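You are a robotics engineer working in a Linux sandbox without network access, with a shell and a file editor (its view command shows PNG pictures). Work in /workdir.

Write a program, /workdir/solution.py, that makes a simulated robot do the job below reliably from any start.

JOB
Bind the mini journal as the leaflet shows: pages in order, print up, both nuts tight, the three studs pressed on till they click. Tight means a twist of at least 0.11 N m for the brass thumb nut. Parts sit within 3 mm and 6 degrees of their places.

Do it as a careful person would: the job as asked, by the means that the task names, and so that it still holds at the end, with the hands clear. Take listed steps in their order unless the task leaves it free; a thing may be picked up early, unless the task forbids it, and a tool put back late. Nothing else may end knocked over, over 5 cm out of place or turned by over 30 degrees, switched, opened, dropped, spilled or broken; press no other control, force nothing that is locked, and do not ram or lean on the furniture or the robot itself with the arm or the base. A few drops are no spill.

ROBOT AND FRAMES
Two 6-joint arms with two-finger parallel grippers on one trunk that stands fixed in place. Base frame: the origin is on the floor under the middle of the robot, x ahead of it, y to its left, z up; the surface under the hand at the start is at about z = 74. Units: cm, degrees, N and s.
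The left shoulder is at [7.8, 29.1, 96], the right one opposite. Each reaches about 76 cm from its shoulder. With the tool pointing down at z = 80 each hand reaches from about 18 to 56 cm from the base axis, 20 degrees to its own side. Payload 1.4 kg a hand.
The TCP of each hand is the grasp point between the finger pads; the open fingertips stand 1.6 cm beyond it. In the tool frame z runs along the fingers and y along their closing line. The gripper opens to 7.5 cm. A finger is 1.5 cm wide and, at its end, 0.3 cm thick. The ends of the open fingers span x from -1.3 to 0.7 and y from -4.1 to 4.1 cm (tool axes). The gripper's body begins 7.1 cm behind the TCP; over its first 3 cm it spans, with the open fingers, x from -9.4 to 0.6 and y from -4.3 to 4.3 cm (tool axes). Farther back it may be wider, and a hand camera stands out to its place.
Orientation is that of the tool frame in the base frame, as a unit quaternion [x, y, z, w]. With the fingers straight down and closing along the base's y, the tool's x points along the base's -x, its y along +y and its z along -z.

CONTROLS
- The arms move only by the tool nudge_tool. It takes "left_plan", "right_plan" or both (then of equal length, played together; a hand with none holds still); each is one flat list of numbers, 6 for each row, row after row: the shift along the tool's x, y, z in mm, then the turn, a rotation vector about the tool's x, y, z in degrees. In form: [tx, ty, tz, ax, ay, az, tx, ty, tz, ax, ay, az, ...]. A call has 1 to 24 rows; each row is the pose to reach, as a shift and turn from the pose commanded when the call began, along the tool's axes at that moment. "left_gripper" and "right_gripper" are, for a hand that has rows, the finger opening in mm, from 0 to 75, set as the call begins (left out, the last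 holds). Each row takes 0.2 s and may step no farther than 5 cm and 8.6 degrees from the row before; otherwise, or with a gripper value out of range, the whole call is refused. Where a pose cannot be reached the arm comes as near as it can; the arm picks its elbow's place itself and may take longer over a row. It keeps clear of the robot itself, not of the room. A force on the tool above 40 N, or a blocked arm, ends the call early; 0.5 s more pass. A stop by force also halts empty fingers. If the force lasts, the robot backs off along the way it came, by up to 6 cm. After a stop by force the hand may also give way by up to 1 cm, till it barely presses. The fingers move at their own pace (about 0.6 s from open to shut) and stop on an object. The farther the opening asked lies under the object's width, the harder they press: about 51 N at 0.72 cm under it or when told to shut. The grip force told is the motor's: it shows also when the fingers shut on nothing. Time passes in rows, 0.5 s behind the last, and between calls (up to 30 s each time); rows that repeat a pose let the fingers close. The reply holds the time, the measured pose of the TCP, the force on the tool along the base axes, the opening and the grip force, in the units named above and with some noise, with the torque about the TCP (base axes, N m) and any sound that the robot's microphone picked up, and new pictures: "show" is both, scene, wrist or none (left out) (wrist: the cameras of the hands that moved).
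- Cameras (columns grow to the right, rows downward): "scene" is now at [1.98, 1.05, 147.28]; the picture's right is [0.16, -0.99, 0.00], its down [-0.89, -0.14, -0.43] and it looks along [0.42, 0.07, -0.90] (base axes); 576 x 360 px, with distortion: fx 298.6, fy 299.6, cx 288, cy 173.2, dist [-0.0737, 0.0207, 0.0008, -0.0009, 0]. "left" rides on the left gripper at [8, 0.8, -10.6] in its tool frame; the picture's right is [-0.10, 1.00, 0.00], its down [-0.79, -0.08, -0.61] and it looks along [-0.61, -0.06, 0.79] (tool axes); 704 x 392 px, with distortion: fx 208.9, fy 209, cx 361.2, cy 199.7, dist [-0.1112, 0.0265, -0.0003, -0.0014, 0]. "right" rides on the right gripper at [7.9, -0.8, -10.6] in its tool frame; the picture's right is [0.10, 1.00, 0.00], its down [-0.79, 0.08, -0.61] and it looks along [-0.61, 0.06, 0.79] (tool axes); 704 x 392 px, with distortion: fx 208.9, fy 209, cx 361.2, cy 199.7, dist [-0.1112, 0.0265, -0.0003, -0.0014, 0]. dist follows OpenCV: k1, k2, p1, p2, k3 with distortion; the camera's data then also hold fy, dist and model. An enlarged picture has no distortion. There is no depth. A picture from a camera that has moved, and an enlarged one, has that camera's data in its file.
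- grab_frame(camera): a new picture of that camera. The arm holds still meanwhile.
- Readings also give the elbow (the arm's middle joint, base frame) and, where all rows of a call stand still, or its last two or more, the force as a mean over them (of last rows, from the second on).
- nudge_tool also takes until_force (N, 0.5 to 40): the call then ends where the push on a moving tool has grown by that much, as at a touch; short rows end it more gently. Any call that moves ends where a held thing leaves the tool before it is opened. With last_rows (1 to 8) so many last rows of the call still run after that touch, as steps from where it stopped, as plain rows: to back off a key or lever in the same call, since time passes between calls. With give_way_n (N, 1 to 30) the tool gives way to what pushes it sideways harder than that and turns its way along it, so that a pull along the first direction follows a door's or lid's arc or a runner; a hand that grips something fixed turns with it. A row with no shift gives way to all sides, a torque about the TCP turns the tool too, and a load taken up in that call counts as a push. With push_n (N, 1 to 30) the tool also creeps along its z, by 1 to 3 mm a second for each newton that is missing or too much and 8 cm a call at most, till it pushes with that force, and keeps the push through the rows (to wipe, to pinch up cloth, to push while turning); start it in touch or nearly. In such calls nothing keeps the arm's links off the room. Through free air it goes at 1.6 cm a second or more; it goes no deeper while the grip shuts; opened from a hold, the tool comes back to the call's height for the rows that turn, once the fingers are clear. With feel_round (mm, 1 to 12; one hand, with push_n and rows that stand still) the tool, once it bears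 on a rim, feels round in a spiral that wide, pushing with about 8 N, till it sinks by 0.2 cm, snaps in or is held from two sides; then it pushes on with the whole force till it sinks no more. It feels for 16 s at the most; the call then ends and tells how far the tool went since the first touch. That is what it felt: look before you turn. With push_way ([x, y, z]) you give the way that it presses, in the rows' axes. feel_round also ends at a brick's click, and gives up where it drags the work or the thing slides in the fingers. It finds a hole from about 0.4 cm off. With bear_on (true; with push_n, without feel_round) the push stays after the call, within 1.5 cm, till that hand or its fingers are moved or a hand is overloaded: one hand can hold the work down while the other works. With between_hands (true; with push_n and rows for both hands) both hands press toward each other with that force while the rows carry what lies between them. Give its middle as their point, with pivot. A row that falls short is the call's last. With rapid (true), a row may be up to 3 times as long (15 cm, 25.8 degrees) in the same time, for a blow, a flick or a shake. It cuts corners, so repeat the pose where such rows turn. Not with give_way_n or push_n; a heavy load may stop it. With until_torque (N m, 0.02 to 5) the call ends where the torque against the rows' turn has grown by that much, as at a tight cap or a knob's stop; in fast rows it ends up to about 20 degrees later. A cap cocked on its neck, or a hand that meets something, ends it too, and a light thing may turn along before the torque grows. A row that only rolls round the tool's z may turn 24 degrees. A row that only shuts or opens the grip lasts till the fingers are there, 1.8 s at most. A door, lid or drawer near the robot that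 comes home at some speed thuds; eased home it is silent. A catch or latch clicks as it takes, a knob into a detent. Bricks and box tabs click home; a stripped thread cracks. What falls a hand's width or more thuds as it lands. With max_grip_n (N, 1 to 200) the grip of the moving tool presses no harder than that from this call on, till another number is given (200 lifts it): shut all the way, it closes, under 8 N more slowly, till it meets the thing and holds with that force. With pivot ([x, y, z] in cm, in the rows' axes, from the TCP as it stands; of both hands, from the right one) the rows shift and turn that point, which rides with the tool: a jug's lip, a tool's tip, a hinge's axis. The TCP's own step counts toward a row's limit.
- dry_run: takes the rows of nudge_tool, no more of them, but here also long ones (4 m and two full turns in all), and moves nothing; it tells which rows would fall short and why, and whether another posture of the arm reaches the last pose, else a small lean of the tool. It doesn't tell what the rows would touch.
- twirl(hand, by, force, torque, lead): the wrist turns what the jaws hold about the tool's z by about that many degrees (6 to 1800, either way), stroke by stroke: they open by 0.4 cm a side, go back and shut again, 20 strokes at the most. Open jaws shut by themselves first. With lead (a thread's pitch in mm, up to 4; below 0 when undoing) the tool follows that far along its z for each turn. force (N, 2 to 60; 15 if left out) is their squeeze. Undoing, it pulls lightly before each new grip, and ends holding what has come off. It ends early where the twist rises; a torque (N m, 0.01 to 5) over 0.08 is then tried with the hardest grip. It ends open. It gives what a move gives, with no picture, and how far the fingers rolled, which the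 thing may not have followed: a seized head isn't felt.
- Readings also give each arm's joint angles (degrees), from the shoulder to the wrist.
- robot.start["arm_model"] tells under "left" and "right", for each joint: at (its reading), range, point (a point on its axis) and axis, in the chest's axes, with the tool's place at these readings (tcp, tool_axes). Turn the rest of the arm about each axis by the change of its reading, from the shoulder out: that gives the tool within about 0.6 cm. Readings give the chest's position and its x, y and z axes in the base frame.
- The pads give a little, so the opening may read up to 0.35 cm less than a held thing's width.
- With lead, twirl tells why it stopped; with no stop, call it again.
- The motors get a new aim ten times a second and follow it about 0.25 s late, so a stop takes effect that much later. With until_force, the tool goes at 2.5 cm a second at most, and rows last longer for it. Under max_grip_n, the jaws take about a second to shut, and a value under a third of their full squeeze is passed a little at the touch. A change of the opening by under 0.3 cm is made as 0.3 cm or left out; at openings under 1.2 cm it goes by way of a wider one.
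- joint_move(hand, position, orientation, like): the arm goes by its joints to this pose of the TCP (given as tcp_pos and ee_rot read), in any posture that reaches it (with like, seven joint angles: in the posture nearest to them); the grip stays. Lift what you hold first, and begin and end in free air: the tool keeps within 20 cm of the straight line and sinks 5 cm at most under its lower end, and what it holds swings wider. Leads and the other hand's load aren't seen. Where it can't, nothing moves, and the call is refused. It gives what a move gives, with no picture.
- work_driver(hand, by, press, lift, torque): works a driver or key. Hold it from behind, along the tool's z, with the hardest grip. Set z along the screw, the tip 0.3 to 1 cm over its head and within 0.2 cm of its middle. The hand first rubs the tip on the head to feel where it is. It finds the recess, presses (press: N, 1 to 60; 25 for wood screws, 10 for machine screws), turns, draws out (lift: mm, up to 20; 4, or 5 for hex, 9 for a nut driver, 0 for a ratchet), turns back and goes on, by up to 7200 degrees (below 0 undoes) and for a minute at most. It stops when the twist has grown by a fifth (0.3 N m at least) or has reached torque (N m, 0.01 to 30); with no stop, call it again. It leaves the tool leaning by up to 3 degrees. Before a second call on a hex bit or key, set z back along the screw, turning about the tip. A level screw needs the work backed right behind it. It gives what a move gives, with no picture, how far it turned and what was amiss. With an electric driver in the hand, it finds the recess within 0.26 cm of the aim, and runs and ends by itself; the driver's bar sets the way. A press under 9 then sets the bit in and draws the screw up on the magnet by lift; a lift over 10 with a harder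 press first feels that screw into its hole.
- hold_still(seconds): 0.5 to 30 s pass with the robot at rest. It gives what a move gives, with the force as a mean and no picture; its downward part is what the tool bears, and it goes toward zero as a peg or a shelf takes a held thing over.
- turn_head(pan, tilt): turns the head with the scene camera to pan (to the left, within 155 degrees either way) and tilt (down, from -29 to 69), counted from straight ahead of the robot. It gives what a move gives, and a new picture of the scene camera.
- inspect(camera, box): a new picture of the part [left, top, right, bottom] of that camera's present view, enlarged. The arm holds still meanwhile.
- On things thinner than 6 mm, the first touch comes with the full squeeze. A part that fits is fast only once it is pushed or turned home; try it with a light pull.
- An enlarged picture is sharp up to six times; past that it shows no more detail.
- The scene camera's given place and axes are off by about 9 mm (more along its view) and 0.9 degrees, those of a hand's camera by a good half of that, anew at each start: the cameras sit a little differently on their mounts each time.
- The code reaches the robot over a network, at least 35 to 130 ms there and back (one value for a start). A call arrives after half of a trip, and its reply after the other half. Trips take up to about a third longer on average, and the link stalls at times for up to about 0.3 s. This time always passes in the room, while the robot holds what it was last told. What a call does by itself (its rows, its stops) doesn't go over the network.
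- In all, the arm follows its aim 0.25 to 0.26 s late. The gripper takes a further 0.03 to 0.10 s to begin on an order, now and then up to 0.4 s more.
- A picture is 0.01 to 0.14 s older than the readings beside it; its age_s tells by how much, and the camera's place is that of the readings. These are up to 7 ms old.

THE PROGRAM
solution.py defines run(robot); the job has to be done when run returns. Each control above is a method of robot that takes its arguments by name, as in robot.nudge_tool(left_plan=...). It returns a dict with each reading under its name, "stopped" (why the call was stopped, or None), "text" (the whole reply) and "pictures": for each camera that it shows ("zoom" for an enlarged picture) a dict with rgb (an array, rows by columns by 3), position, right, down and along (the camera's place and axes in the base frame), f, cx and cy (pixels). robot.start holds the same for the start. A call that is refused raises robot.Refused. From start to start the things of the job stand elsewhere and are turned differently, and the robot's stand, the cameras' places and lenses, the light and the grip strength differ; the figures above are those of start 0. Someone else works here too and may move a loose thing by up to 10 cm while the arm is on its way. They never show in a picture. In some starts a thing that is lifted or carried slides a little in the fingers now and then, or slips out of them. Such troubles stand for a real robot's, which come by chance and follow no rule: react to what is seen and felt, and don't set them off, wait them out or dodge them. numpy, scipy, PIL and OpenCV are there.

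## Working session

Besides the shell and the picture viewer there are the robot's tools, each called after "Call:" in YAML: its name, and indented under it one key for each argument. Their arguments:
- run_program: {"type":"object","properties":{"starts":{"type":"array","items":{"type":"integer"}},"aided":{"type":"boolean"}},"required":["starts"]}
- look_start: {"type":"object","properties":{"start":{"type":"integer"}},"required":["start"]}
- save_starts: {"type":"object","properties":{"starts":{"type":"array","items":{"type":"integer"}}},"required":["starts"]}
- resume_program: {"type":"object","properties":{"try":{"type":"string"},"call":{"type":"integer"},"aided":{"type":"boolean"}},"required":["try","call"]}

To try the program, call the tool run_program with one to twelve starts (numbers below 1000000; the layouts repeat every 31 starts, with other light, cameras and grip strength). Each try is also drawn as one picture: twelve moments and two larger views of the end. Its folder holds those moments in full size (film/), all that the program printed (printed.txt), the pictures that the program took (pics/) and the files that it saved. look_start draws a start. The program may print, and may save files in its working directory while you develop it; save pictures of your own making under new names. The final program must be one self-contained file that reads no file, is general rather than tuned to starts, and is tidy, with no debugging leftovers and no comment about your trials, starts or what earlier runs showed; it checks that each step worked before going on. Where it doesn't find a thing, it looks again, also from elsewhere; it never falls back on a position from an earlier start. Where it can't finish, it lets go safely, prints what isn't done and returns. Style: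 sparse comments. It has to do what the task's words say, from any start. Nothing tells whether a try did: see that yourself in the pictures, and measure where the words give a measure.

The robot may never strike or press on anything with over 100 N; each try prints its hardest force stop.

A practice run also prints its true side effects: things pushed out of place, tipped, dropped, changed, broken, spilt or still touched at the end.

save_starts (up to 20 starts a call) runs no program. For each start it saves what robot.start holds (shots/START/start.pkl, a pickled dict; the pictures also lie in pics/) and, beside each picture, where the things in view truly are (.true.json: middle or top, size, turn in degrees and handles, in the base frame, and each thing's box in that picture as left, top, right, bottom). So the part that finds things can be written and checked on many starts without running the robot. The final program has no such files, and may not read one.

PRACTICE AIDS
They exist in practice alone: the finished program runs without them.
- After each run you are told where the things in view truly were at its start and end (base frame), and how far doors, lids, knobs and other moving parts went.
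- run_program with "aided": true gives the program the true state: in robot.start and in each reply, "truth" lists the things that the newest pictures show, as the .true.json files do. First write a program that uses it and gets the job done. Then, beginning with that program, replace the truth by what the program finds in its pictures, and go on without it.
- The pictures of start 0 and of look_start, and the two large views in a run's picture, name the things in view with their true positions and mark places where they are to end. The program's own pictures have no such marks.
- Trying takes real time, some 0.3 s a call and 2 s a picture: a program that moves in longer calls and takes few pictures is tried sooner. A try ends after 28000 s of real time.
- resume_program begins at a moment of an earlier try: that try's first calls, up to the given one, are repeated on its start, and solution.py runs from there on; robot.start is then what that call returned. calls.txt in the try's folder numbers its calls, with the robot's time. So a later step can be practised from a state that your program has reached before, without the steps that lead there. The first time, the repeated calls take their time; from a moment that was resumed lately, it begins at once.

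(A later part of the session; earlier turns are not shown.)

```bash
cd /workdir && cat src/c_search.py src/g_room.py src/h_bench.py src/i_sheets.py
```

```text
BENCH = np.array([[-20.0, -46.0], [22.0, 46.0]])


def lattice(low, high, step):
    xs, ys = (np.arange(a, b + step / 2, step) for a, b in zip(low, high))
    return xs, ys, np.stack(np.meshgrid(xs, ys, indexing="ij"), -1)


def find_mat(view):
    """The world frame in the base frame: a grey mat on a lighter table, the dark jig and its light board in the middle."""
    spots = lattice(-MAT_HALF - 3, MAT_HALF + 3, 0.5)[2]
    mat = within(spots, MAT_HALF - 0.5) & ~within(spots, JIG_HALF + [3, 1])
    regions = [~within(spots, MAT_HALF + 1), mat, mat & within(spots, [15, 9]),
               within(spots, JIG_HALF) & ~within(spots, [9, 3.6]), within(spots, [5, 2.5])]
    xs, ys, _ = lattice([5, -75], [90, 75], 0.5)
    best, world = 0.01, None
    for yaw in range(-12, 13, 2):
        R = frame([0, 0, 0], turn([0, 0, yaw]))
        view.T = inv(R) @ view.told
        plan = view.plan(MAT_Z + 1, xs, ys) + 1
        light, tinted = plan.mean(-1), plan.min(-1) < 0.7 * plan.max(-1)
        for grey in np.geomspace(50, 160, 8):
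            same = (np.abs(np.log(light / grey)) < 0.22) & ~tinted
            kinds = [light > 1.25 * grey, same, same, light < 0.8 * grey, light > 1.15 * grey]
            score = np.prod([0.05 + cv2.matchTemplate(kind.astype(np.float32), (region / region.sum()).astype(np.float32), cv2.TM_CCORR)
                             for kind, region in zip(kinds, regions)], axis=0)
            i, j = np.unravel_index(score.argmax(), score.shape)
            if score[i, j] > best:
                best, world = score[i, j], R @ frame([xs[i] - spots[0, 0, 0], ys[j] - spots[0, 0, 1], 0])
    if world is None:
        raise Trouble("the mat doesn't show")
    return world


def ground(points, margin=0.12, jig=BOARD_Z):
    """The height of the fixed things under points: table, mat, rails, jig and the leaflet behind them."""
    points = np.asarray(points)
    x, y = points[..., 0], points[..., 1]
    rail = (np.abs(np.abs(np.abs(x) - 7.5) - 2.7) < 0.3 + margin) & (np.abs(y) > 9.9 - margin)
    rail &= (y < 36 + margin) & (y > np.where(x < 0, -26.9, -34.4) - margin)
    kinds = [(x > 19.5 + (points[..., 2] - TABLE_Z) / 2) & (np.abs(y + 4) < 29),
             np.hypot(np.abs(x) - POST_X, y - POST_Y) < 0.25 + margin, within(points, np.array([6.3, 3.5]) + margin),
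             within(points, JIG_HALF + margin), rail, within(points, MAT_HALF + margin)]
    return np.select(kinds, [105, max(jig, POST_Z), jig, 75.9, RAIL_Z, MAT_Z], TABLE_Z)


def surface(points, others, **options):
    """The height of the fixed things and the others under points."""
    return np.max([ground(points, **options)] + [thing.top_at(points) for thing in others], 0)


def in_sight(view, points):
    """Which points aren't hidden behind the mat's edge."""
    eye = view.T[:3, 3]
    return (points[:, 2] > MAT_Z - 0.1) | ~within(eye + (points - eye) * (MAT_Z - eye[2]) / (points[:, 2:] - eye[2]), MAT_HALF)


def finger_points(*openings):
    grid = itertools.product(openings, (0, 0.3, 0.7, 1.3, 2.5), np.linspace(0, 1, 5), (-1, 1), (0, 1))
    opening, rise, across, side, out = np.array(list(grid)).T
    return np.c_[PAD - across * (2 * PAD + rise), side * (opening / 2 + out * (0.35 + 0.22 * rise)), REACH - rise]


def headroom(points, others, **options):
    """How far the lowest of the points stays above the fixed things and the others."""
    return (points[:, 2] - surface(points, others, **options)).min()


def crossing_lift(points, floor):
    """How far points have to be raised to pass over floor, and higher over the jig."""
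    away = norm(np.maximum(np.abs(points[:, :2]) - [8.5, 6.0], 0), axis=1)
    return max((np.maximum(floor, POST_Z + 2.2 - away) - points[:, 2]).max(), 0)


def pinch(lean, yaw, low, shift=0.0):
    """The tool's pose about a point: the fingers' ends shift beyond it, their lowest corner low above it."""
    R = tool([0, 0, 0], lean, yaw)
    place = turn([0, 0, yaw]) @ [shift, 0, low + PAD * abs(np.sin(np.radians(lean)))]
    return frame(place - carry(R, [0, 0, REACH]), R[:3, :3])


def lowest(T):
    return carry(T, [[PAD, 0, REACH], [-PAD, 0, REACH]])[:, 2].min()


def on_pads(points):
    """The share of points, in the tool's frame, that lie well within the finger pads."""
    x, rise = points[:, 0], REACH - points[:, 2]
    return np.clip(np.min([PAD - x, rise, (x + PAD + rise) * 0.7], axis=0) / 0.2, 0, 1).mean()


PARKED = np.array([24.0, 40.0, 100.0])
SWEEP = [(13, -5), (13, 5), (0, 0), (-12, 0), (5, -24), (5, 24)]
HELD, SLIPPED = [0.02, 0.02, 0.02, 0.2, 0.2, 0.2], [0.5, 0.3, 0.4, 3, 6, 3]


class Bench:
    """What is known of the things on the bench, and the moves that all steps share. One hand works at a time."""

    def __init__(self, robot):
        self.robot = robot
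        self.hands = [Hand(robot, side) for side in ("left", "right")]
        self.sheets, self.nuts, self.studs = binding_order(), nuts(), studs()
        self.things, self.done = self.sheets + self.nuts + self.studs, []
        self.hand = self.load = self.hold = self.span = self.source = self.trouble = None
        self.board = np.eye(4)
        self.head_turns = [(0, 58), (8, 64), (-8, 53)]

    def others(self, thing):
        return [other for other in self.things if other is not thing and other.T is not None]

    def level(self, count):
        """The top of the stack with that many sheets on it."""
        return BOARD_Z + sum(sheet.thickness for sheet in self.sheets[:count])

    def prepare(self):
        for hand in self.hands:
            hand.travel(tool(PARKED * [1, hand.sign, 1]), lambda T: 0, opening=7.5)
            hand.sync()
        view = self.survey()[0]
        R = turn([0, 0, heading((view.T @ inv(view.told))[:3, 0])])
        for hand in self.hands:
            hand.world = frame((view.T[:3, 3] - R @ view.told[:3, 3]) * [1, 1, 0], R)
        for hand in sorted(self.hands, key=lambda hand: -norm(hand.shoulder[:2])):
            self.use(hand)
            self.calibrate()

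    def head_views(self):
        pan, tilt = self.head_turns[0]
        self.head_turns.append(self.head_turns.pop(0))
        whole = View(self.robot.turn_head(pan=pan, tilt=tilt)["pictures"]["scene"])
        world, views = inv(find_mat(whole)), []
        for y in (0, 28, -28):
            uv = whole.project([[x, y + dy, MAT_Z] for x in BENCH[:, 0] for dy in (-17, 17)], world @ whole.told)
            box = np.clip([uv.min(0), uv.max(0)], 0, whole.size).astype(int).ravel().tolist()
            view = View(self.robot.inspect(camera="scene", box=box)["pictures"]["zoom"])
            view.T = world @ view.told
            views.append(locate(view, 1.0, 2.0))
            world = view.T @ inv(view.told)
        return views

    def survey(self):
        """Looks over the bench from the head for all that is still loose."""
        self.park()
        for _ in range(6):
            try:
                views = self.head_views()
                break
            except Trouble:
                continue
        else:
            raise Trouble("the mat doesn't show")
        for thing in self.things:
            if thing not in self.done:
                score, T = thing.spot(views, self.others(thing))
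                say("   spot", thing.name, score, T[:3, 3] if score else None) if score < 0.85 or thing.T is None and self.done else 0  #D
                if score > 0.6 and (thing.T is None or norm(T[:2, 3] - thing.T[:2, 3]) > 2):
                    thing.T, thing.view = T, None
        return views

    def search(self, thing):
        """Looks for a thing from the head and, while it doesn't show clearly, from the hands."""
        views = self.survey()
        for x, y in SWEEP:
            if thing.T is not None:
                return
            self.use(min(self.hands, key=lambda hand: norm(hand.shoulder[:2] - [x, y])))
            self.cross(self.vantage(np.array([x, y, 92.0])))
            views.append(self.hand.look([[x + dx, y + dy, MAT_Z] for dx in (-8, 8) for dy in (-14, 14)]))
            score, T = thing.spot(views[-1:], self.others(thing))
            say("   sweep", x, y, score, T[:3, 3] if score else None)  #D
            thing.T = T if score > 0.6 else None
        score, T = thing.spot(views, self.others(thing))
        if score < 0.25:
            raise Trouble(f"the {thing.name} is nowhere to be seen")
        thing.T = T

    def calibrate(self):
        """Finds the camera's place on the hand and the hand's over the mat, and checks both on the posts."""
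        hand, tips = self.hand, [[PAD, y, TIP] for y in (-4.8, 4.8)]
        views = [hand.picture(carry(hand.pose, tips), 100)]
        for x, y, z in ((-9, 7, 89), (-11, 12, 91), (-7, 4, 88), (-12, 1, 90)):
            hand.forget()
            try:
                self.cross(self.vantage([x, y * hand.sign, z]))
                views.append(hand.picture(carry(hand.pose, tips), 100))
                hand.fingertips(views)
                hand.look([x + 4, y * hand.sign, MAT_Z])
                self.cross(self.vantage([-2, POST_Y, 86]))
                if self.measure_posts(hand.look([0, POST_Y, BOARD_Z])):
                    return
            except Trouble as trouble:
                say("calibrate", trouble)  #D
                continue
        raise Trouble(f"the {hand.side} hand can't find its place over the mat")

    def vantage(self, point):
        """The pose at point, or as near to it as will do, from which the camera looks on."""
        for back, lean in ((0, 0), (0, 10), (0, 20), (3, 20), (3, 30), (6, 30), (9, 30), (12, 30)):
            yaw = self.hand.bearing(point) * min(back / 6, 1)
            goal = tool(point - turn([0, 0, self.hand.bearing(point)])[:, 0] * back, lean, yaw)
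            if self.hand.elbow(goal) > 35:
                return goal
        raise Trouble("a place to look from is out of reach")

    def measure_posts(self, view):
        """Follows the back board's play in the jig. Tells whether the posts show where they should."""
        places = [self.board @ frame([x, POST_Y, POST_Z - 0.5]) for x in (-POST_X, POST_X)]
        fits = [POST.fit([view], T, [0.2, 0.2, 0.01, 0.1, 0.1, 0.1]) for T in places]
        shifts = np.array([gap(T, place)[:3] for (T, _), place in zip(fits, places)])
        say("posts", fits[0][0][:2, 3], fits[1][0][:2, 3], fits[0][1], fits[1][1], view.support)  #D
        if np.ptp(shifts[:, 0]) > 0.12:
            shifts[:, 0] = min(shifts[:, 0], key=abs)
        if min(sureness for _, sureness in fits) < 0.5 or np.abs(shifts).max() > 0.3:
            return False
        near, far = shifts + [T[:3, 3] for T in places]
        R = turn([0, 0, heading(far - near)])
        self.board = frame(((near + far) / 2 - R @ [0, POST_Y, 0]) * [1, 1, 0], R)
        return True

    def park(self):
        if self.hand is not None:
            self.cross(self.hand.world @ tool(PARKED * [1, self.hand.sign, 1]))
            self.hand = None

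    def use(self, hand):
        if hand is not self.hand:
            self.park()
            self.hand = hand

    def cross(self, goal, opening=None):
        """Goes to goal over everything on the bench, low with a load so that a slip does no harm."""
        hand = self.hand
        points = np.vstack([finger_points(max(hand.width, opening or 0)), hand.body])
        if self.load is not None:
            points = np.vstack([points, carry(self.hold, self.load.shell)])
        floor = 81.0 if self.load is None else 78.5
        hand.travel(goal, lambda T: max(crossing_lift(carry(T, points), floor), hand.trunk_lift(T)), opening=opening)

    def see(self, thing, T):
        view = self.hand.look(carry(T, 1.2 * thing.shell))
        self.support = view.support  #D
        return [view if isinstance(thing, Sheet) else self.hand.picture(T[:3, 3], 120)]

    def grasp(self, thing, width, force):
        if not -0.6 < self.hand.grip(0, force) - width < 0.35:
            raise Trouble(f"the fingers missed the {thing.name}")
        self.load, self.hold, self.span, self.source = thing, inv(self.hand.pose) @ thing.T, width, self.hand.pose
        self.hold[1, 3], thing.T, thing.view = 0, None, None

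    def watch(self, sigma=HELD):
        """Sees where the load sits in the fingers now, and gives its pose."""
        if self.hand.width < self.span - 0.6:
            raise Trouble(f"the {self.load.name} slipped out")
        views = self.see(self.load, self.hand.pose @ self.hold)
        T = self.load.find(views, self.hand.pose @ self.hold, sigma, SLIPPED)
        say("   watch", T[:3, 3], "slip", gap(T, self.hand.pose @ self.hold), self.load.sure, self.support)  #D
        self.hold = inv(self.hand.pose) @ T
        return T

    def line_up(self, entry, points, tolerance, height):
        """Brings the load to where a dip by height takes these points of it to their places at entry."""
        hand = self.hand
        for _ in range(8):
            self.watch()
            way = hand.dip_way()[0]
            goal = moved(entry @ inv(self.hold), -height * way)
            measure = gauge(carry(entry, points), tolerance, goal[:3, 3]) @ (np.eye(6) + np.outer(way, np.eye(6)[2]))
            measure, miss = np.vstack([measure, np.diag([0, 0, 3, 0.4, 0.4, 0.1])[2:]]), gap(goal, hand.pose)
            say("   line", measure @ miss, hand.q[2])  #D
            if norm(measure @ miss) < 1.2:
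                return
            if norm(miss[:3]) > 0.6:
                hand.go(goal, pace=0.7)
            else:
                hand.settle(goal, measure, 4)
        self.watch()

    def let_go(self, T, extra=0.9):
        thing, self.load = self.load, None
        thing.T = T
        self.hand.grip(self.span + extra)
        self.hand.go(raised(self.hand.pose, 4), slack=9)

    def set_down(self, goal):
        """Takes the tool to goal, or as near to it as the load and the fingers leave room for, and lets go."""
        hand, thing = self.hand, self.load
        self.cross(raised(goal, 1.2))
        with contextlib.suppress(Trouble):
            self.watch()
        points = np.vstack([carry(self.hold, thing.underside), finger_points(self.span, self.span + 0.9)])
        goal = raised(goal, 0.12 - headroom(carry(goal, points), self.others(thing)))
        hand.go(raised(goal, 0.1), pace=0.5)
        hand.look(goal[:3, 3])
        hand.settle(goal, np.diag(1 / np.array([0.5, 0.5, 0.15, 2, 2, 4])), 5)
        say("   set down", (hand.pose @ self.hold)[:3, 3], tilt(hand.pose @ self.hold), gap(goal, hand.pose))  #D
        self.let_go(raised(hand.pose @ self.hold, -0.15))

    def closed_tips(self, point):
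        """Brings the shut fingers to just above point, leaning as far as the reach asks for."""
        ways = [(hand, frame(point) @ pinch(lean, 0, 0, PAD * np.sin(np.radians(lean)))) for hand in self.hands for lean in range(0, 45, 5)]
        hand, goal = min(ways, key=lambda way: max(60 - way[0].elbow(way[1]), 0) + 180 - tilt(way[1]) + 10 * (way[0] is not self.hand))
        self.use(hand)
        self.cross(raised(goal, 2), opening=0)
        hand.look(point)
        hand.go(raised(goal, 0.8), pace=0.7)
        hand.look(point)
        hand.settle(moved(goal, -0.8 * hand.dip_way()[0]), np.diag(1 / np.array([0.15, 0.15, 0.2, 3, 3, 5])), 6)


def rail_stops(bench, sheet):
    """Free places on the rails, the nearest to the jig first."""
    spots = lattice(*np.outer([-1, 1], sheet.shell[-1, :2] + [0.6, 2.2]), 0.5)[2].reshape(-1, 2)
    spots, others = np.c_[spots, np.full(len(spots), 0.2)], bench.others(sheet)
    places = [frame([x, side * y, RAIL_Z + sheet.thickness]) for y in np.arange(10.5 + sheet.width / 2, 35 - sheet.width / 2, 1.5)
              for x in (-7.5, 7.5) for side in (-1, 1)]
    return [T for T in places if (ground(carry(T, sheet.shell * [0.5, 1, 1])) == RAIL_Z).all()
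            and headroom(carry(T, spots - (sheet.thickness + 0.15) * UP), others) >= 0
            and max(other.top_at(carry(T, spots)).max() for other in others) == 0]


def sheet_grip(bench, sheet, source, target):
    """The cost, hand and grip of the easiest way to carry a sheet. Leaning and a stretched arm cost precision."""
    best, others = (np.inf, None, None), bench.others(sheet)
    fingers = finger_points(*sheet.width + np.array([-0.2, 0.9, 1.9]))
    for lean, shift in itertools.product(range(0, 50, 5), (0, -1.5, 1.5)):
        cost = lean / 10 + abs(shift) / 2
        if cost >= best[0]:
            continue
        room = headroom(carry(source @ pinch(lean, 0, -sheet.thickness, shift), fingers), others)
        grip = pinch(lean, 0, -sheet.thickness - min(room, 0.3), shift)
        if room < -0.07:
            continue
        for hand in bench.hands:
            bend = hand.elbow(target @ grip)
            total = cost + max(60 - bend, 0) / 10 + 2 * (room < 0.4)
            if bend > 25 and total < best[0] and all(hand.elbow(raised(T @ grip, up)) > 26 for T, up in ((source, 0), (source, 4), (target, 3))):
                best = total, hand, grip
    return best


def sheet_route(bench, sheet, seat):
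    """The hand, the grip and, where the sheet is better taken anew on the way, a stop on the rails."""
    cost, hand, grip = sheet_grip(bench, sheet, sheet.T, seat)
    best = cost - 0.6, hand, grip, None
    for stop in rail_stops(bench, sheet)[::2] if cost > 2.7 else []:
        onward = sheet_grip(bench, sheet, stop, seat)[0]
        if onward < best[0]:
            cost, hand, grip = sheet_grip(bench, sheet, sheet.T, stop)
            if onward + 0.1 * cost < best[0]:
                best = onward + 0.1 * cost, hand, grip, stop
    if best[1] is None:
        raise Trouble(f"there is no way to take the {sheet.name}")
    say("==", sheet.name, best[0], best[1].side, "lean", tilt(best[2] @ frame([0, 0, 0], DOWN)), best[2][:3, 3], None if best[3] is None else best[3][:2, 3])  #D
    return best[1:]


def see_lying(bench, sheet):
    """Measures the sheet's pose. Gives how far it is from where it was thought to be."""
    before, sheet.T = sheet.T, None
    views = bench.see(sheet, before)
    T = sheet.find(views, before, [0.5, 0.5, 0.3, 3, 3, 4], [1.2, 1.2, 0.6, 5, 5, 8], [1.5, 1.5, 1.2, 15, 12, 8])
    say("   lying", T[:3, 3], angles(T[:3, :3]), sheet.sure, bench.support)  #D
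    flat = frame(T[:3, 3], turn([0, 0, heading(T[:3, 0])]))
    room = headroom(carry(flat, sheet.underside), bench.others(sheet), margin=0)
    if abs(room) < 0.35 and tilt(T) < 3.5:
        T = sheet.find(views, raised(flat, -room), *[[0.4, 0.4, 0.02, 0.1, 0.1, 3]] * 2)
    sheet.T = T
    return norm(gap(T, before) * [1, 1, 4, 0.2, 0.2, 0.1])


def take_sheet(bench, sheet, grip):
    """Pinches the sheet by its long edges, unless it doesn't lie as planned."""
    hand = bench.hand
    bench.cross(raised(sheet.T @ grip, 2.5), opening=sheet.width + 1.9)
    hand.sync()
    if see_lying(bench, sheet) > 1:
        return False
    hand.go(raised(sheet.T @ grip, 0.1), pace=1.5)
    if see_lying(bench, sheet) > 1:
        return False
    hand.settle(sheet.T @ grip, np.diag(1 / np.array([0.5, 0.25, 0.12, 1.2, 2, 1.5])))
    if lowest(grip) > -sheet.thickness - 0.1:
        hand.dip(0.25)
    bench.grasp(sheet, sheet.width, 12)
    T = bench.watch([0.3, 0.3, 0.04, 0.25, 0.25, 2])
    say("   took", hand.width, "depth", T[2, 3] - sheet.thickness - lowest(hand.pose))  #D
    return True


def thread_sheet(bench, sheet, seat):
    """Puts the sheet's holes over the posts and lowers it onto the stack."""
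    hand, level = bench.hand, seat[2, 3] - sheet.thickness
    entry = raised(seat, POST_Z - 0.1 - level)
    bench.cross(raised(entry, 1.85) @ inv(bench.hold))
    for _ in range(4):
        bench.line_up(entry, sheet.holes, [0.08, 0.08, 0.22], 0.55)
        hand.lower(min((hand.pose @ bench.hold)[2, 3] - entry[2, 3] + 0.45, lowest(hand.pose) - level - 0.1))
        off = carry(bench.watch(), sheet.holes) - carry(entry, sheet.holes)
        say("   dip", off.ravel(), hand.reply[hand.side + "_contact_force"])  #D
        if off[:, 2].max() < -0.15 and norm(off[:, :2], axis=1).max() < 0.22:
            break
        hand.go(raised(hand.pose, 1.3), pace=0.7)
    else:
        raise Trouble(f"the {sheet.name} doesn't go onto the posts")
    drop = min(lowest(hand.pose), (hand.pose @ bench.hold)[2, 3] - sheet.thickness) - level - 0.15
    hand.go(moved(hand.pose, np.r_[-off.mean(0)[:2], -drop, 0, 0, 0]), pace=0.5, learn=False)
    bench.let_go(seat)


def seat_sheet(bench, sheet, seat):
    """Tells whether the sheet has slid down the posts, and taps it down where it hangs on them."""
    for tap in (True, True, False):
        views, sheet.T = bench.see(sheet, seat), None
        sheet.T = sheet.find(views, seat, [0.1, 0.1, 0.03, 0.3, 0.3, 1], [0.05, 0.05, 0.7, 6, 6, 0.6], [0.6, 0.6, 0.8, 6, 6, 6])
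        holes = carry(sheet.T, sheet.holes)
        off = holes - carry(seat, sheet.holes)
        say("   laid", off.ravel(), angles(sheet.T[:3, :3]), sheet.sure, bench.support)  #D
        bench.measure_posts(views[0])
        if norm(off[:, :2], axis=1).max() > 0.3 or holes[:, 2].max() > POST_Z + 0.1:
            return False
        if off[:, 2].max() < 0.2 or not tap:
            sheet.T = seat
            return off[:, 2].max() < 0.4
        beside = sheet.holes[off[:, 2].argmax()] * ([1, 0.4, 0] if sheet.width > 3 else [0.3, 1, 0])
        bench.closed_tips(carry(sheet.T, beside))
        bench.hand.lower(lowest(bench.hand.pose) - seat[2, 3] + 0.15)
        bench.hand.go(raised(bench.hand.pose, 4), slack=9)
        bench.hand.grip(7)


def bind_sheet(bench, sheet):
    """One move toward binding the sheet. Tells whether it now lies on the stack."""
    seat = bench.board @ frame([0, POST_Y - sheet.holes[0, 1], bench.level(bench.sheets.index(sheet) + 1)])
    hand, grip, stop = sheet_route(bench, sheet, seat)
    bench.use(hand)
    if not take_sheet(bench, sheet, grip):
        return False
    if stop is not None:
        bench.set_down(stop @ inv(bench.hold))
        return False
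    thread_sheet(bench, sheet, seat)
    return seat_sheet(bench, sheet, seat)
```

```bash
cd /workdir && cat src/j_parts.py src/k_job.py src/z_run.py; cat dbg.py
```

```text
LEANS = [*range(-40, 50, 5), 47, 49]
Grip = collections.namedtuple("Grip", "cost hand lean yaw goal width extra")


def easing(bend):
    """The cost of working with the elbow this straight: the straighter, the less precise."""
    return max(60 - bend, 0) / 10


def size_up(bench, part):
    """Sees how the part lies, from here and from where it was seen before."""
    place, part.T = part.T[:3, 3], None
    views = [part.view] * (part.view is not None) + bench.see(part, frame(place))
    try:
        part.T, part.view = part.size_up(views, place, bench.others(part)), views[-1]
    except Trouble:
        part.refuted, part.view = part.refuted + [place] * (len(views) == 1), None
        raise
    say("   lies", part.T[:3, 3], "tilt", tilt(part.T), heading(part.T[:3, 2]), [round(float(f[0]), 2) for f in part.fits[:3]], part.fits[0][1], bench.support)  #D


def overlook(bench, part):
    """Looks at the part as steeply as the reach allows."""
    place = part.T[:3, 3]
    hand = min(bench.hands, key=lambda hand: norm(hand.shoulder[:2] - place[:2]) - 10 * (hand is bench.hand))
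    bench.use(hand)
    for lean, swing in itertools.product(range(0, 55, 5), (0, 40, -40, 80, -80)):
        goal = frame(place) @ pinch(lean, hand.bearing(place) + swing, 7)
        if hand.elbow(goal) > 25 and carry(inv(hand.world) @ goal, hand.mount[:3, 3])[0] > TRUNK_FRONT:
            bench.cross(goal, opening=5)
            return size_up(bench, part)
    part.refuted, part.T = part.refuted + [place], None
    raise Trouble(f"the {part.name} is out of reach")


def pinches(part, others):
    """The ways to pinch the part that leave the gripper room, without a hand yet: across it or, on its side, by its ends."""
    ends = np.vstack([circle(r * part.radius, 0, 12) for r in (0.45, 0.7)])
    if abs(part.T[2, 2]) > 0.95:
        kinds = [(yaw, part.width, part.waist, 1) for yaw in range(0, 360, 10)]
    else:
        kinds = [(heading(part.T[:3, 2]) + yaw, *kind) for yaw, kind in zip((0, 90, 180, 270), [(part.width, part.waist, 1), (part.height, ends, 2.5)] * 2)]
        kinds = kinds if abs(part.T[2, 2]) < 0.25 else kinds[::2]
    options = list(itertools.product((-0.25, -0.5, 0, 0.25), (0, 0.3, -0.3, 0.55, -0.55, -0.8, -1.1, -1.4)))
    for (yaw, width, contact, worth), lean in itertools.product(kinds, LEANS):
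        goals = np.array([frame(part.T[:3, 3]) @ pinch(lean, yaw, *option) for option in options])
        held = np.minimum([worth * on_pads(carry(inv(goal) @ part.T, contact)) for goal in goals], 1)
        goals, held, grips = goals[held > 0.1], held[held > 0.1], []
        for extra in (1.6, 1.0) if len(goals) else ():
            points = np.vstack([carry(goal, finger_points(width - 0.2, width + extra)) for goal in goals])
            tight, easy = ((points[:, 2] - surface(points, others, margin=m)).reshape(len(goals), -1).min(1) for m in (0.03, 0.3))
            costs = 2 * (1 - held) + 0.3 / held + (1.6 - extra) + 1.5 * (easy < 0.15) + (tight < 0.15) + (width < part.width)
            grips += [Grip(cost, None, lean, yaw, goal, width, extra) for cost, goal, room in zip(costs, goals, tight) if room > 0.02]
        yield sorted(grips, key=lambda grip: grip.cost)


def part_grips(bench, part):
    """For each hand, lean and yaw the best pinch within reach."""
    others, found = bench.others(part), []
    near = [other for other in others if norm(other.T[:2, 3] - part.T[:2, 3]) < other.shell.max() + 6]
    for grips, hand in itertools.product(pinches(part, near), bench.hands):
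        for grip in grips[:12]:
            swing = abs((grip.yaw - hand.bearing(part.T[:3, 3]) + 180) % 360 - 180)
            tight, easy = (headroom(carry(grip.goal, hand.body), others, margin=m) for m in (0.3, 1.0))
            if swing > 140 or tight < 0.1 or hand.trunk_lift(grip.goal, 99):
                continue
            bend = hand.elbow(grip.goal)
            if bend > 8 and hand.elbow(raised(grip.goal, 2.5)):
                found.append(grip._replace(cost=grip.cost + 0.5 * easing(bend) + swing / 200 + 2 * (easy < 0.4), hand=hand))
            break
    return found


def seat_ways(bench, part, seat):
    """For each hand and lean that can bring the part to its seat: the cost, the yaw and how far the fingers may open."""
    others, ways = bench.others(part), {}
    for hand, lean, swing in itertools.product(bench.hands, range(0, 45, 5), (0, 15, -15, 30, -30, 50, -50, 70, -70)):
        yaw = hand.bearing(seat[:3, 3]) + swing
        goal = seat @ pinch(lean, yaw, -0.25)
        bend = hand.elbow(goal)
        for extra in (1.3, 1.0, 0.7) if bend > 25 else ():
            cost = lean / 10 + easing(bend) + 2 * (1.3 - extra) + abs(swing) / 200
            if cost < ways.get((hand, lean), [np.inf])[0] and headroom(carry(goal, finger_points(part.width + extra)), others) > 0:
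                ways[hand, lean] = cost, yaw, extra
    return ways


def landing(bench, hand, lean, lead):
    """A tool pose with that lean over free mat: for lead to go on from, or else where hand has every lean at its command."""
    others = bench.others(bench.load)
    spots = [np.array([x, y, MAT_Z + 0.6]) for x in (-12.6, -10, -7.5, -2, 2) for y in np.arange(-35, 36, 3.5)]
    spots = [p for p in spots if headroom(p + np.vstack([circle(r, 0, 16) for r in (0.8, 1.6, 2.2)]), others) > 0.5]
    reach = lambda hand, p: abs(norm(hand.shoulder[:2] - p[:2]) - 35)
    for p in sorted(spots, key=lambda p: reach(hand, p) + reach(lead or hand, p))[:25]:
        for swing in (0, 30, -30, 60, -60, 90, -90):
            goals = [frame(p) @ pinch(a, hand.bearing(p) + swing, -0.4) for a in [lean] + [-40, 45] * (lead is None)]
            if all(hand.elbow(T) > 30 and hand.elbow(raised(T, 4)) > 20 and headroom(carry(T, hand.body), others, margin=1.5) > 0.35
                   and headroom(carry(T, finger_points(3.6)), others, margin=0.5) > 0 for T in goals):
                if lead is None or lead.elbow(frame(p) @ pinch(25, lead.bearing(p), 0)) > 45:
                    return goals[0]


def part_route(bench, part, seats):
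    """A grip, and the pose at which to set the part down again if it can't go straight to its seat.

    Setting it down with another lean than it was taken with tips it over; it then settles on an end or on its side.
    """
    (lead, _), (onward, _, _) = min(seats.items(), key=lambda way: way[1][0])
    routes, stops = [], {}
    for grip in part_grips(bench, part):
        if tilt(part.T) < 10 and (grip.hand, grip.lean) in seats and abs(lowest(grip.goal) - part.T[2, 3] + 0.15) < 0.2:
            routes.append((grip.cost + seats[grip.hand, grip.lean][0] - onward - 2, grip, None, 0))
        for lean in LEANS:
            tipped = tilt(tool([0, 0, 0], lean, grip.yaw) @ inv(grip.goal) @ part.T)
            for left, rest, slack in ((0, 0, 22 + 25 * (1.4 - part.height)), (1, 90, 12), (2, 180, 15)):
                if abs(tipped - rest) <= slack:
                    routes.append((grip.cost + 6 * left + 2 * abs(tipped - rest) / slack + (abs(grip.lean) + abs(lean)) / 60, grip, lean, left))
    for total, grip, lean, left in sorted(routes, key=lambda route: route[0]):
        key = grip.hand, lean, None if left else lead
        if lean is not None and key not in stops:
            stops[key] = landing(bench, *key)
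        if lean is None or stops[key] is not None:
            say("==", part.name, total, grip.hand.side, "lean", grip.lean, "yaw", grip.yaw, "cost", grip.cost, "then", lean, left, None if lean is None else stops[key][:2, 3], grip.width, grip.extra)  #D
            return grip, stops.get(key)
    raise Trouble(f"there is no way to take the {part.name}")


def take_part(bench, part, grip):
    """Pinches the part, unless it doesn't lie as planned."""
    hand, planned = bench.hand, part.T
    about = frame(-planned[:3, 3]) @ grip.goal
    bench.cross(raised(grip.goal, 2.5), opening=grip.width + grip.extra)
    hand.sync()
    size_up(bench, part)
    if norm(part.T[:3, 3] - planned[:3, 3]) > 0.6 or part.T[:3, 2] @ planned[:3, 2] < 0.94:
        return False
    hand.go(raised(frame(part.T[:3, 3]) @ about, 0.1), pace=1.2)
    T = part.find(bench.see(part, part.T), part.T, [0.15, 0.15, 0.02, 0.3, 0.3, 0.3], [0.5, 0.5, 0.03, 1, 1, 1])
    say("   between", gap(T, part.T)[:3], part.sure, bench.support)  #D
    part.T = frame(T[:3, 3], turn([0, 0, grip.yaw])) if tilt(T) < 10 else T
    hand.settle(frame(T[:3, 3]) @ about, np.diag(1 / np.array([0.17, 0.17, 0.1, 2, 2, 4])))
    say("   settled", gap(frame(T[:3, 3]) @ about, hand.pose), hand.q[2])  #D
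    bench.grasp(part, grip.width, 45)
    bench.watch([0.15, 0.15, 0.03, 1, 1, 1])
    return True


def fetch_part(bench, part, seat):
    """One move toward having the part upright in the hand. Once it is, gives its pose at seat and the fingers' room there."""
    if part.view is None:
        overlook(bench, part)
    seats = seat_ways(bench, part, seat)
    if not seats:
        raise Trouble(f"the place of the {part.name} is out of reach")
    grip, stop = part_route(bench, part, seats)
    bench.use(grip.hand)
    if take_part(bench, part, grip):
        if stop is None:
            _, yaw, extra = seats[grip.hand, grip.lean]
            return seat @ frame([0, 0, 0], turn([0, 0, yaw])), extra
        bench.set_down(stop)
    return None, None


def thread_part(bench, part, pin, top, seat, depth):
    """Lowers the held part onto the pin whose tip is at height top, till it is that deep on it. Gives its seat as found."""
    hand, bottom = bench.hand, -part.height / 2 * UP
    bench.cross(raised(seat, top + 1.9 + part.height / 2 - seat[2, 3]) @ inv(bench.hold))
    bench.watch()
    expected = frame([*seat[:2, 3], top - pin.height / 2])
    found = pin.find([hand.picture(expected[:3, 3], 120)], expected, [0.12, 0.12, 0.01, 0.1, 0.1, 0.1])
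    say("   pin", found[:3, 3], gap(found, expected)[:2], pin.sure)  #D
    seat = frame([*found[:2, 3], seat[2, 3]], seat[:3, :3])
    entry = raised(seat, top + part.height / 2 - seat[2, 3])
    for aside in (0, 0, 0.1, -0.1):
        bench.line_up(entry @ frame([aside, 0, 0]), bottom, [0.06, 0.06, 0.2], 0.35)
        hand.lower((hand.pose @ bench.hold)[2, 3] - entry[2, 3] + depth + 0.25)
        T = bench.watch()
        off = carry(T, bottom) - carry(entry, bottom)
        say("   dip", off, tilt(T), hand.reply[hand.side + "_contact_force"])  #D
        if off[2] < -depth and norm(off[:2]) < 0.25 and tilt(T) < 8:
            return seat
        hand.go(raised(hand.pose, 0.5 - off[2]), pace=0.7)
    raise Trouble(f"the {part.name} doesn't go onto the {pin.name}")


def sits_on(bench, part, seat, play):
    """The part's height over its seat, seen upright on its pin there."""
    part.T = None
    T = part.find(bench.see(part, seat), raised(seat, play), [0.06, 0.06, play + 0.05, 1, 1, 0.1], [0.15, 0.15, 0.5, 8, 8, 0.1])
    say("   sits", gap(T, seat), part.sure, bench.support)  #D
    if norm(T[:2, 3] - seat[:2, 3]) > 0.3 or tilt(T) > 10 or T[2, 3] > seat[2, 3] + 0.85:
        part.T = T
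        raise Trouble(f"the {part.name} doesn't sit on its pin")
    part.T = seat
    return T[2, 3] - seat[2, 3]


def stroke_plan(bench, seat):
    """The hand, and its poses about the nut's middle along the best clockwise stroke."""
    plans = []
    for hand, lean in itertools.product(bench.hands, (14, 20, 26, 32, 38)):
        yaws = hand.bearing(seat[:3, 3]) + np.arange(60, -61, -5)
        grips = [pinch(lean, yaw, -0.2, 0.3 * np.sin(np.radians(lean))) for yaw in yaws]
        bends = np.array([hand.elbow(frame(seat[:3, 3]) @ grip) for grip in grips])
        for least in (30, 45, 60):
            for fit, run in itertools.groupby(range(len(grips)), key=lambda i: bends[i] > least):
                run = list(run)
                if fit and len(run) > 5:
                    plans.append((lean / 12 + easing(least) + 40 / len(run), hand, [grips[i] for i in run]))
    if not plans:
        raise Trouble("the nut is out of reach")
    return min(plans, key=lambda plan: plan[0])[1:]


def tighten(bench, nut, seat):
    """Turns the nut down stroke by stroke, till it resists so hard that it slides in the fingers."""
    hand, grips = stroke_plan(bench, seat)
    bench.use(hand)
    middle, height, twists = frame(seat[:3, 3]), 0.5, []
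    say("== strokes", hand.side, 180 - tilt(grips[0]), 5 * len(grips) - 5)  #D
    bench.cross(raised(middle @ grips[0], 2.5), opening=nut.width + 1.3)
    hand.sync()
    height = sits_on(bench, nut, seat, 0.3)
    for count in range(int(12 * 360 / (5 * len(grips) - 5))):
        at = raised(middle, height)
        hand.go(at @ grips[0], pace=0.8)
        if count % 3 == 0:
            height = np.clip(sits_on(bench, nut, seat, 0.3), 0, 0.55)
        hand.settle(at @ grips[0], np.diag(1 / np.array([0.12, 0.12, 0.15, 2, 2, 5])), 6)
        if not -0.6 < hand.grip(0, 40) - nut.width < 0.35:
            raise Trouble(f"the fingers missed the {nut.name}")
        start = inv(at @ grips[0]) @ hand.pose
        hand.go(*[raised(at, -0.3) @ grip @ start for grip in grips[1:]], slack=0.5, learn=False)
        force, moment = (np.array(hand.reply[hand.side + key]) for key in ("_contact_force", "_moment"))
        twists.append(moment[2] + np.cross(hand.pose[:3, 3] - at[:3, 3], force)[2] / 100)
        say("   stroke", count, twists[-1], force, hand.q[2], bench.robot.truth("nut"))  #D
        hand.grip(nut.width + 1.3)
        if count > 3 and height < 0.25 and min(twists[-2:]) > np.percentile(twists, 35) + 0.16:
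            hand.go(raised(hand.pose, 4), slack=9)
            return sits_on(bench, nut, seat, 0) < 0.2
        hand.go(*[raised(at, 0.2) @ grip for grip in grips[-1:0:-1]], slack=0.5, learn=False)
    raise Trouble(f"the {nut.name} doesn't get tight")


def on_pin(part, seat):
    return part.T is not None and norm(part.T[:3, 3] - seat[:3, 3]) < 0.5 and tilt(part.T) < 10


def screw_nut(bench, nut):
    """One move toward screwing the nut on. Tells whether it is now tight."""
    x = (-POST_X, POST_X)[bench.nuts.index(nut)]
    seat = frame(carry(bench.board, [x, POST_Y, bench.level(len(bench.sheets)) + nut.height / 2]))
    if on_pin(nut, seat):
        return tighten(bench, nut, nut.T)
    seat, extra = fetch_part(bench, nut, seat)
    if seat is not None:
        bench.let_go(thread_part(bench, nut, POST, POST_Z, seat, 0.25), extra)
    return False


def press_home(hand, point):
    """Presses down at point, harder and harder till something snaps, and eases off again."""
    q, snaps = hand.q, hand.snaps
    for force in range(8, 37, 4):
        reply = hand.bear(q, point, [force - 2, force, force, force])
        say("   press", force, reply[hand.side + "_contact_force"], hand.pose[:3, 3], reply.get("heard"), reply["stopped"])  #D
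        if reply["stopped"] or hand.snaps > snaps:
            break
    hand.bear(q, point, [0.6 * force, 0.3 * force, 0, 0])


def press_stud(bench, stud):
    """One move toward pressing the stud on. Tells whether it has now clicked home."""
    top = bench.level(len(bench.sheets) - 1)
    seat = frame(carry(bench.board, [POST_X * (bench.studs.index(stud) - 1), PEG_Y, top + stud.height / 2]))
    snaps = sum(hand.snaps for hand in bench.hands)
    if on_pin(stud, seat):
        seat = stud.T
        bench.closed_tips(carry(seat, stud.height / 2 * UP))
        bench.hand.lower(0.9)
        press_home(bench.hand, seat[:3, 3])
        bench.hand.go(raised(bench.hand.pose, 4), slack=9)
        bench.hand.grip(5)
    else:
        seat, extra = fetch_part(bench, stud, seat)
        if seat is None:
            return False
        seat = thread_part(bench, stud, PEG, top + PEG.height, seat, 0.1)
        if sum(hand.snaps for hand in bench.hands) == snaps:
            press_home(bench.hand, seat[:3, 3])
        bench.let_go(seat, extra)
    stud.clicked |= sum(hand.snaps for hand in bench.hands) > snaps
    return sits_on(bench, stud, seat, 0) < 0.15 and stud.clicked


def recover(bench):
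    """Frees the hand after trouble, and sets down what it still holds."""
    hand, thing = bench.hand, bench.load
    if hand is None:
        return
    if thing is not None and hand.grip(0) < bench.span - 0.6:
        thing = bench.load = None
    if thing is None and hand.width < 7:
        hand.grip(hand.width + 0.8)
    if hand.trunk_lift(hand.pose):
        hand.go(moved(hand.pose, np.r_[3.0, 0, 1, 0, 0, 0]), slack=9)
    hand.go(raised(hand.pose, 3), slack=9)
    hand.sync()
    if isinstance(thing, Sheet):
        stops = [T @ inv(bench.hold) for T in rail_stops(bench, thing)]
    else:
        stops = [] if thing is None else [landing(bench, hand, 180 - tilt(hand.pose), hand)]
    for stop in stops:
        if stop is not None and hand.elbow(stop) > 30:
            return bench.set_down(stop)
    if thing is not None:
        bench.set_down(bench.source)


def finish(bench, thing):
    """Works on a thing, move by move, till it is in its place. Tells whether it got there."""
    step = bind_sheet if thing in bench.sheets else screw_nut if thing in bench.nuts else press_stud
    for _ in range(16):
        try:
            if bench.load is not None:
                recover(bench)
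            if thing.T is None:
                bench.search(thing)
            if step(bench, thing):
                return True
        except Trouble as trouble:
            say("TROUBLE", trouble)  #D
            bench.trouble = trouble
            with contextlib.suppress(Trouble):
                recover(bench)
    return False


def work(bench):
    for thing in bench.things:
        if thing not in bench.done:
            mark(bench)  #D
            if finish(bench, thing):
                bench.done.append(thing)
                say("DONE", thing.name)  #D
            elif thing in bench.sheets:
                return


def wind_up(bench):
    """Lets go, takes the hands clear and tells what is left undone."""
    for _ in range(3):
        try:
            if bench.load is not None:
                recover(bench)
            bench.park()
            break
        except Trouble:
            with contextlib.suppress(Trouble):
                recover(bench)
    left = [thing.name for thing in bench.things if thing not in bench.done]
    print(f"Not done: {', '.join(left)} ({bench.trouble})." if left else "The journal is bound.")


def run(robot):
    bench = Bench(robot)
    try:
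        bench.prepare()
        work(bench)
    except (Trouble, robot.Refused) as trouble:
        bench.trouble = trouble
    wind_up(bench)


import base64, io, pickle, sys, traceback, zlib

RESUME = None


def freeze(obj, robot):
    class P(pickle.Pickler):
        def persistent_id(self, o):
            if o is robot:
                return "robot"
            if isinstance(o, type) and globals().get(o.__name__) is o and o.__name__ not in ("Rotation",):
                return "class " + o.__name__
            if isinstance(o, np.ndarray) and o.size > 60000:
                return "big"
    f = io.BytesIO()
    P(f).dump(obj)
    return zlib.compress(f.getvalue())


def thaw(data, robot):
    class U(pickle.Unpickler):
        def persistent_load(self, k):
            return robot if k == "robot" else None if k == "big" else globals()[k[6:]]
    return U(io.BytesIO(zlib.decompress(data))).load()


class Spy:
    def __init__(self, robot, first=0):
        self.robot, self.start, self.Refused = robot, robot.start, robot.Refused
        self.log = [("start", {}, self.lean(robot.start))]
        self.out = open("dbg.txt", "w")
        self.t, self.first = 0, first

    def lean(self, r):
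        return {a: ({c: {x: y for x, y in p.items() if x != "rgb"} for c, p in b.items()} if a == "pictures" else b) for a, b in r.items()}

    def __getattr__(self, name):
        def call(**k):
            try:
                r = getattr(self.robot, name)(**k)
            except self.Refused as e:
                self.log.append((name, k, {"refused": str(e)}))
                self.say("REFUSED", name, str(e)[:200])
                raise
            self.t = r.get("time_s", self.t)
            self.log.append((name, k, self.lean(r)))
            return r
        return call

    def say(self, *a):
        with np.printoptions(precision=2, suppress=True, linewidth=200):
            print(f"[{self.first + len(self.log) - 1} {self.t:.0f}]", *[round(float(x), 2) if isinstance(x, (float, np.floating)) else x for x in a], file=self.out, flush=True)

    def mark(self, obj):
        n = self.first + len(self.log) - 1
        open(f"ck_{n}.bin", "wb").write(freeze(obj, self))
        self.say("CHECKPOINT", n)

    def truth(self, name):
        for _, _, r in self.log[::-1]:
            t = r.get("truth")
            t = t["things"] if isinstance(t, dict) else t or []
            t = [x for x in t if name in x["name"]]
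            if t:
                return [(x["centre"], x["yaw"], x["tilt"]) for x in t]


def run(robot):
    global say, mark
    spy = Spy(robot, RESUME[0] if RESUME else 0)
    say, mark = spy.say, spy.mark
    seen, plain = {}, View.__init__

    def noting(view, picture):
        plain(view, picture)
        seen[spy.first + len(spy.log) - 1] = view.__dict__
        for k in list(seen)[-40:-39]:
            seen[k] = dict(seen[k], rgb=None)
    View.__init__ = noting
    try:
        if RESUME:
            again(spy, thaw(base64.b64decode(RESUME[1]), spy))
        else:
            main(spy)
    except Exception:
        say(traceback.format_exc())
        print("EXC", traceback.format_exc().splitlines()[-1])
    finally:
        pickle.dump(spy.log, open("log.pkl", "wb"))
        pickle.dump({k: dict(v, rgb=None) for k, v in seen.items()}, open("views.pkl", "wb"))
```

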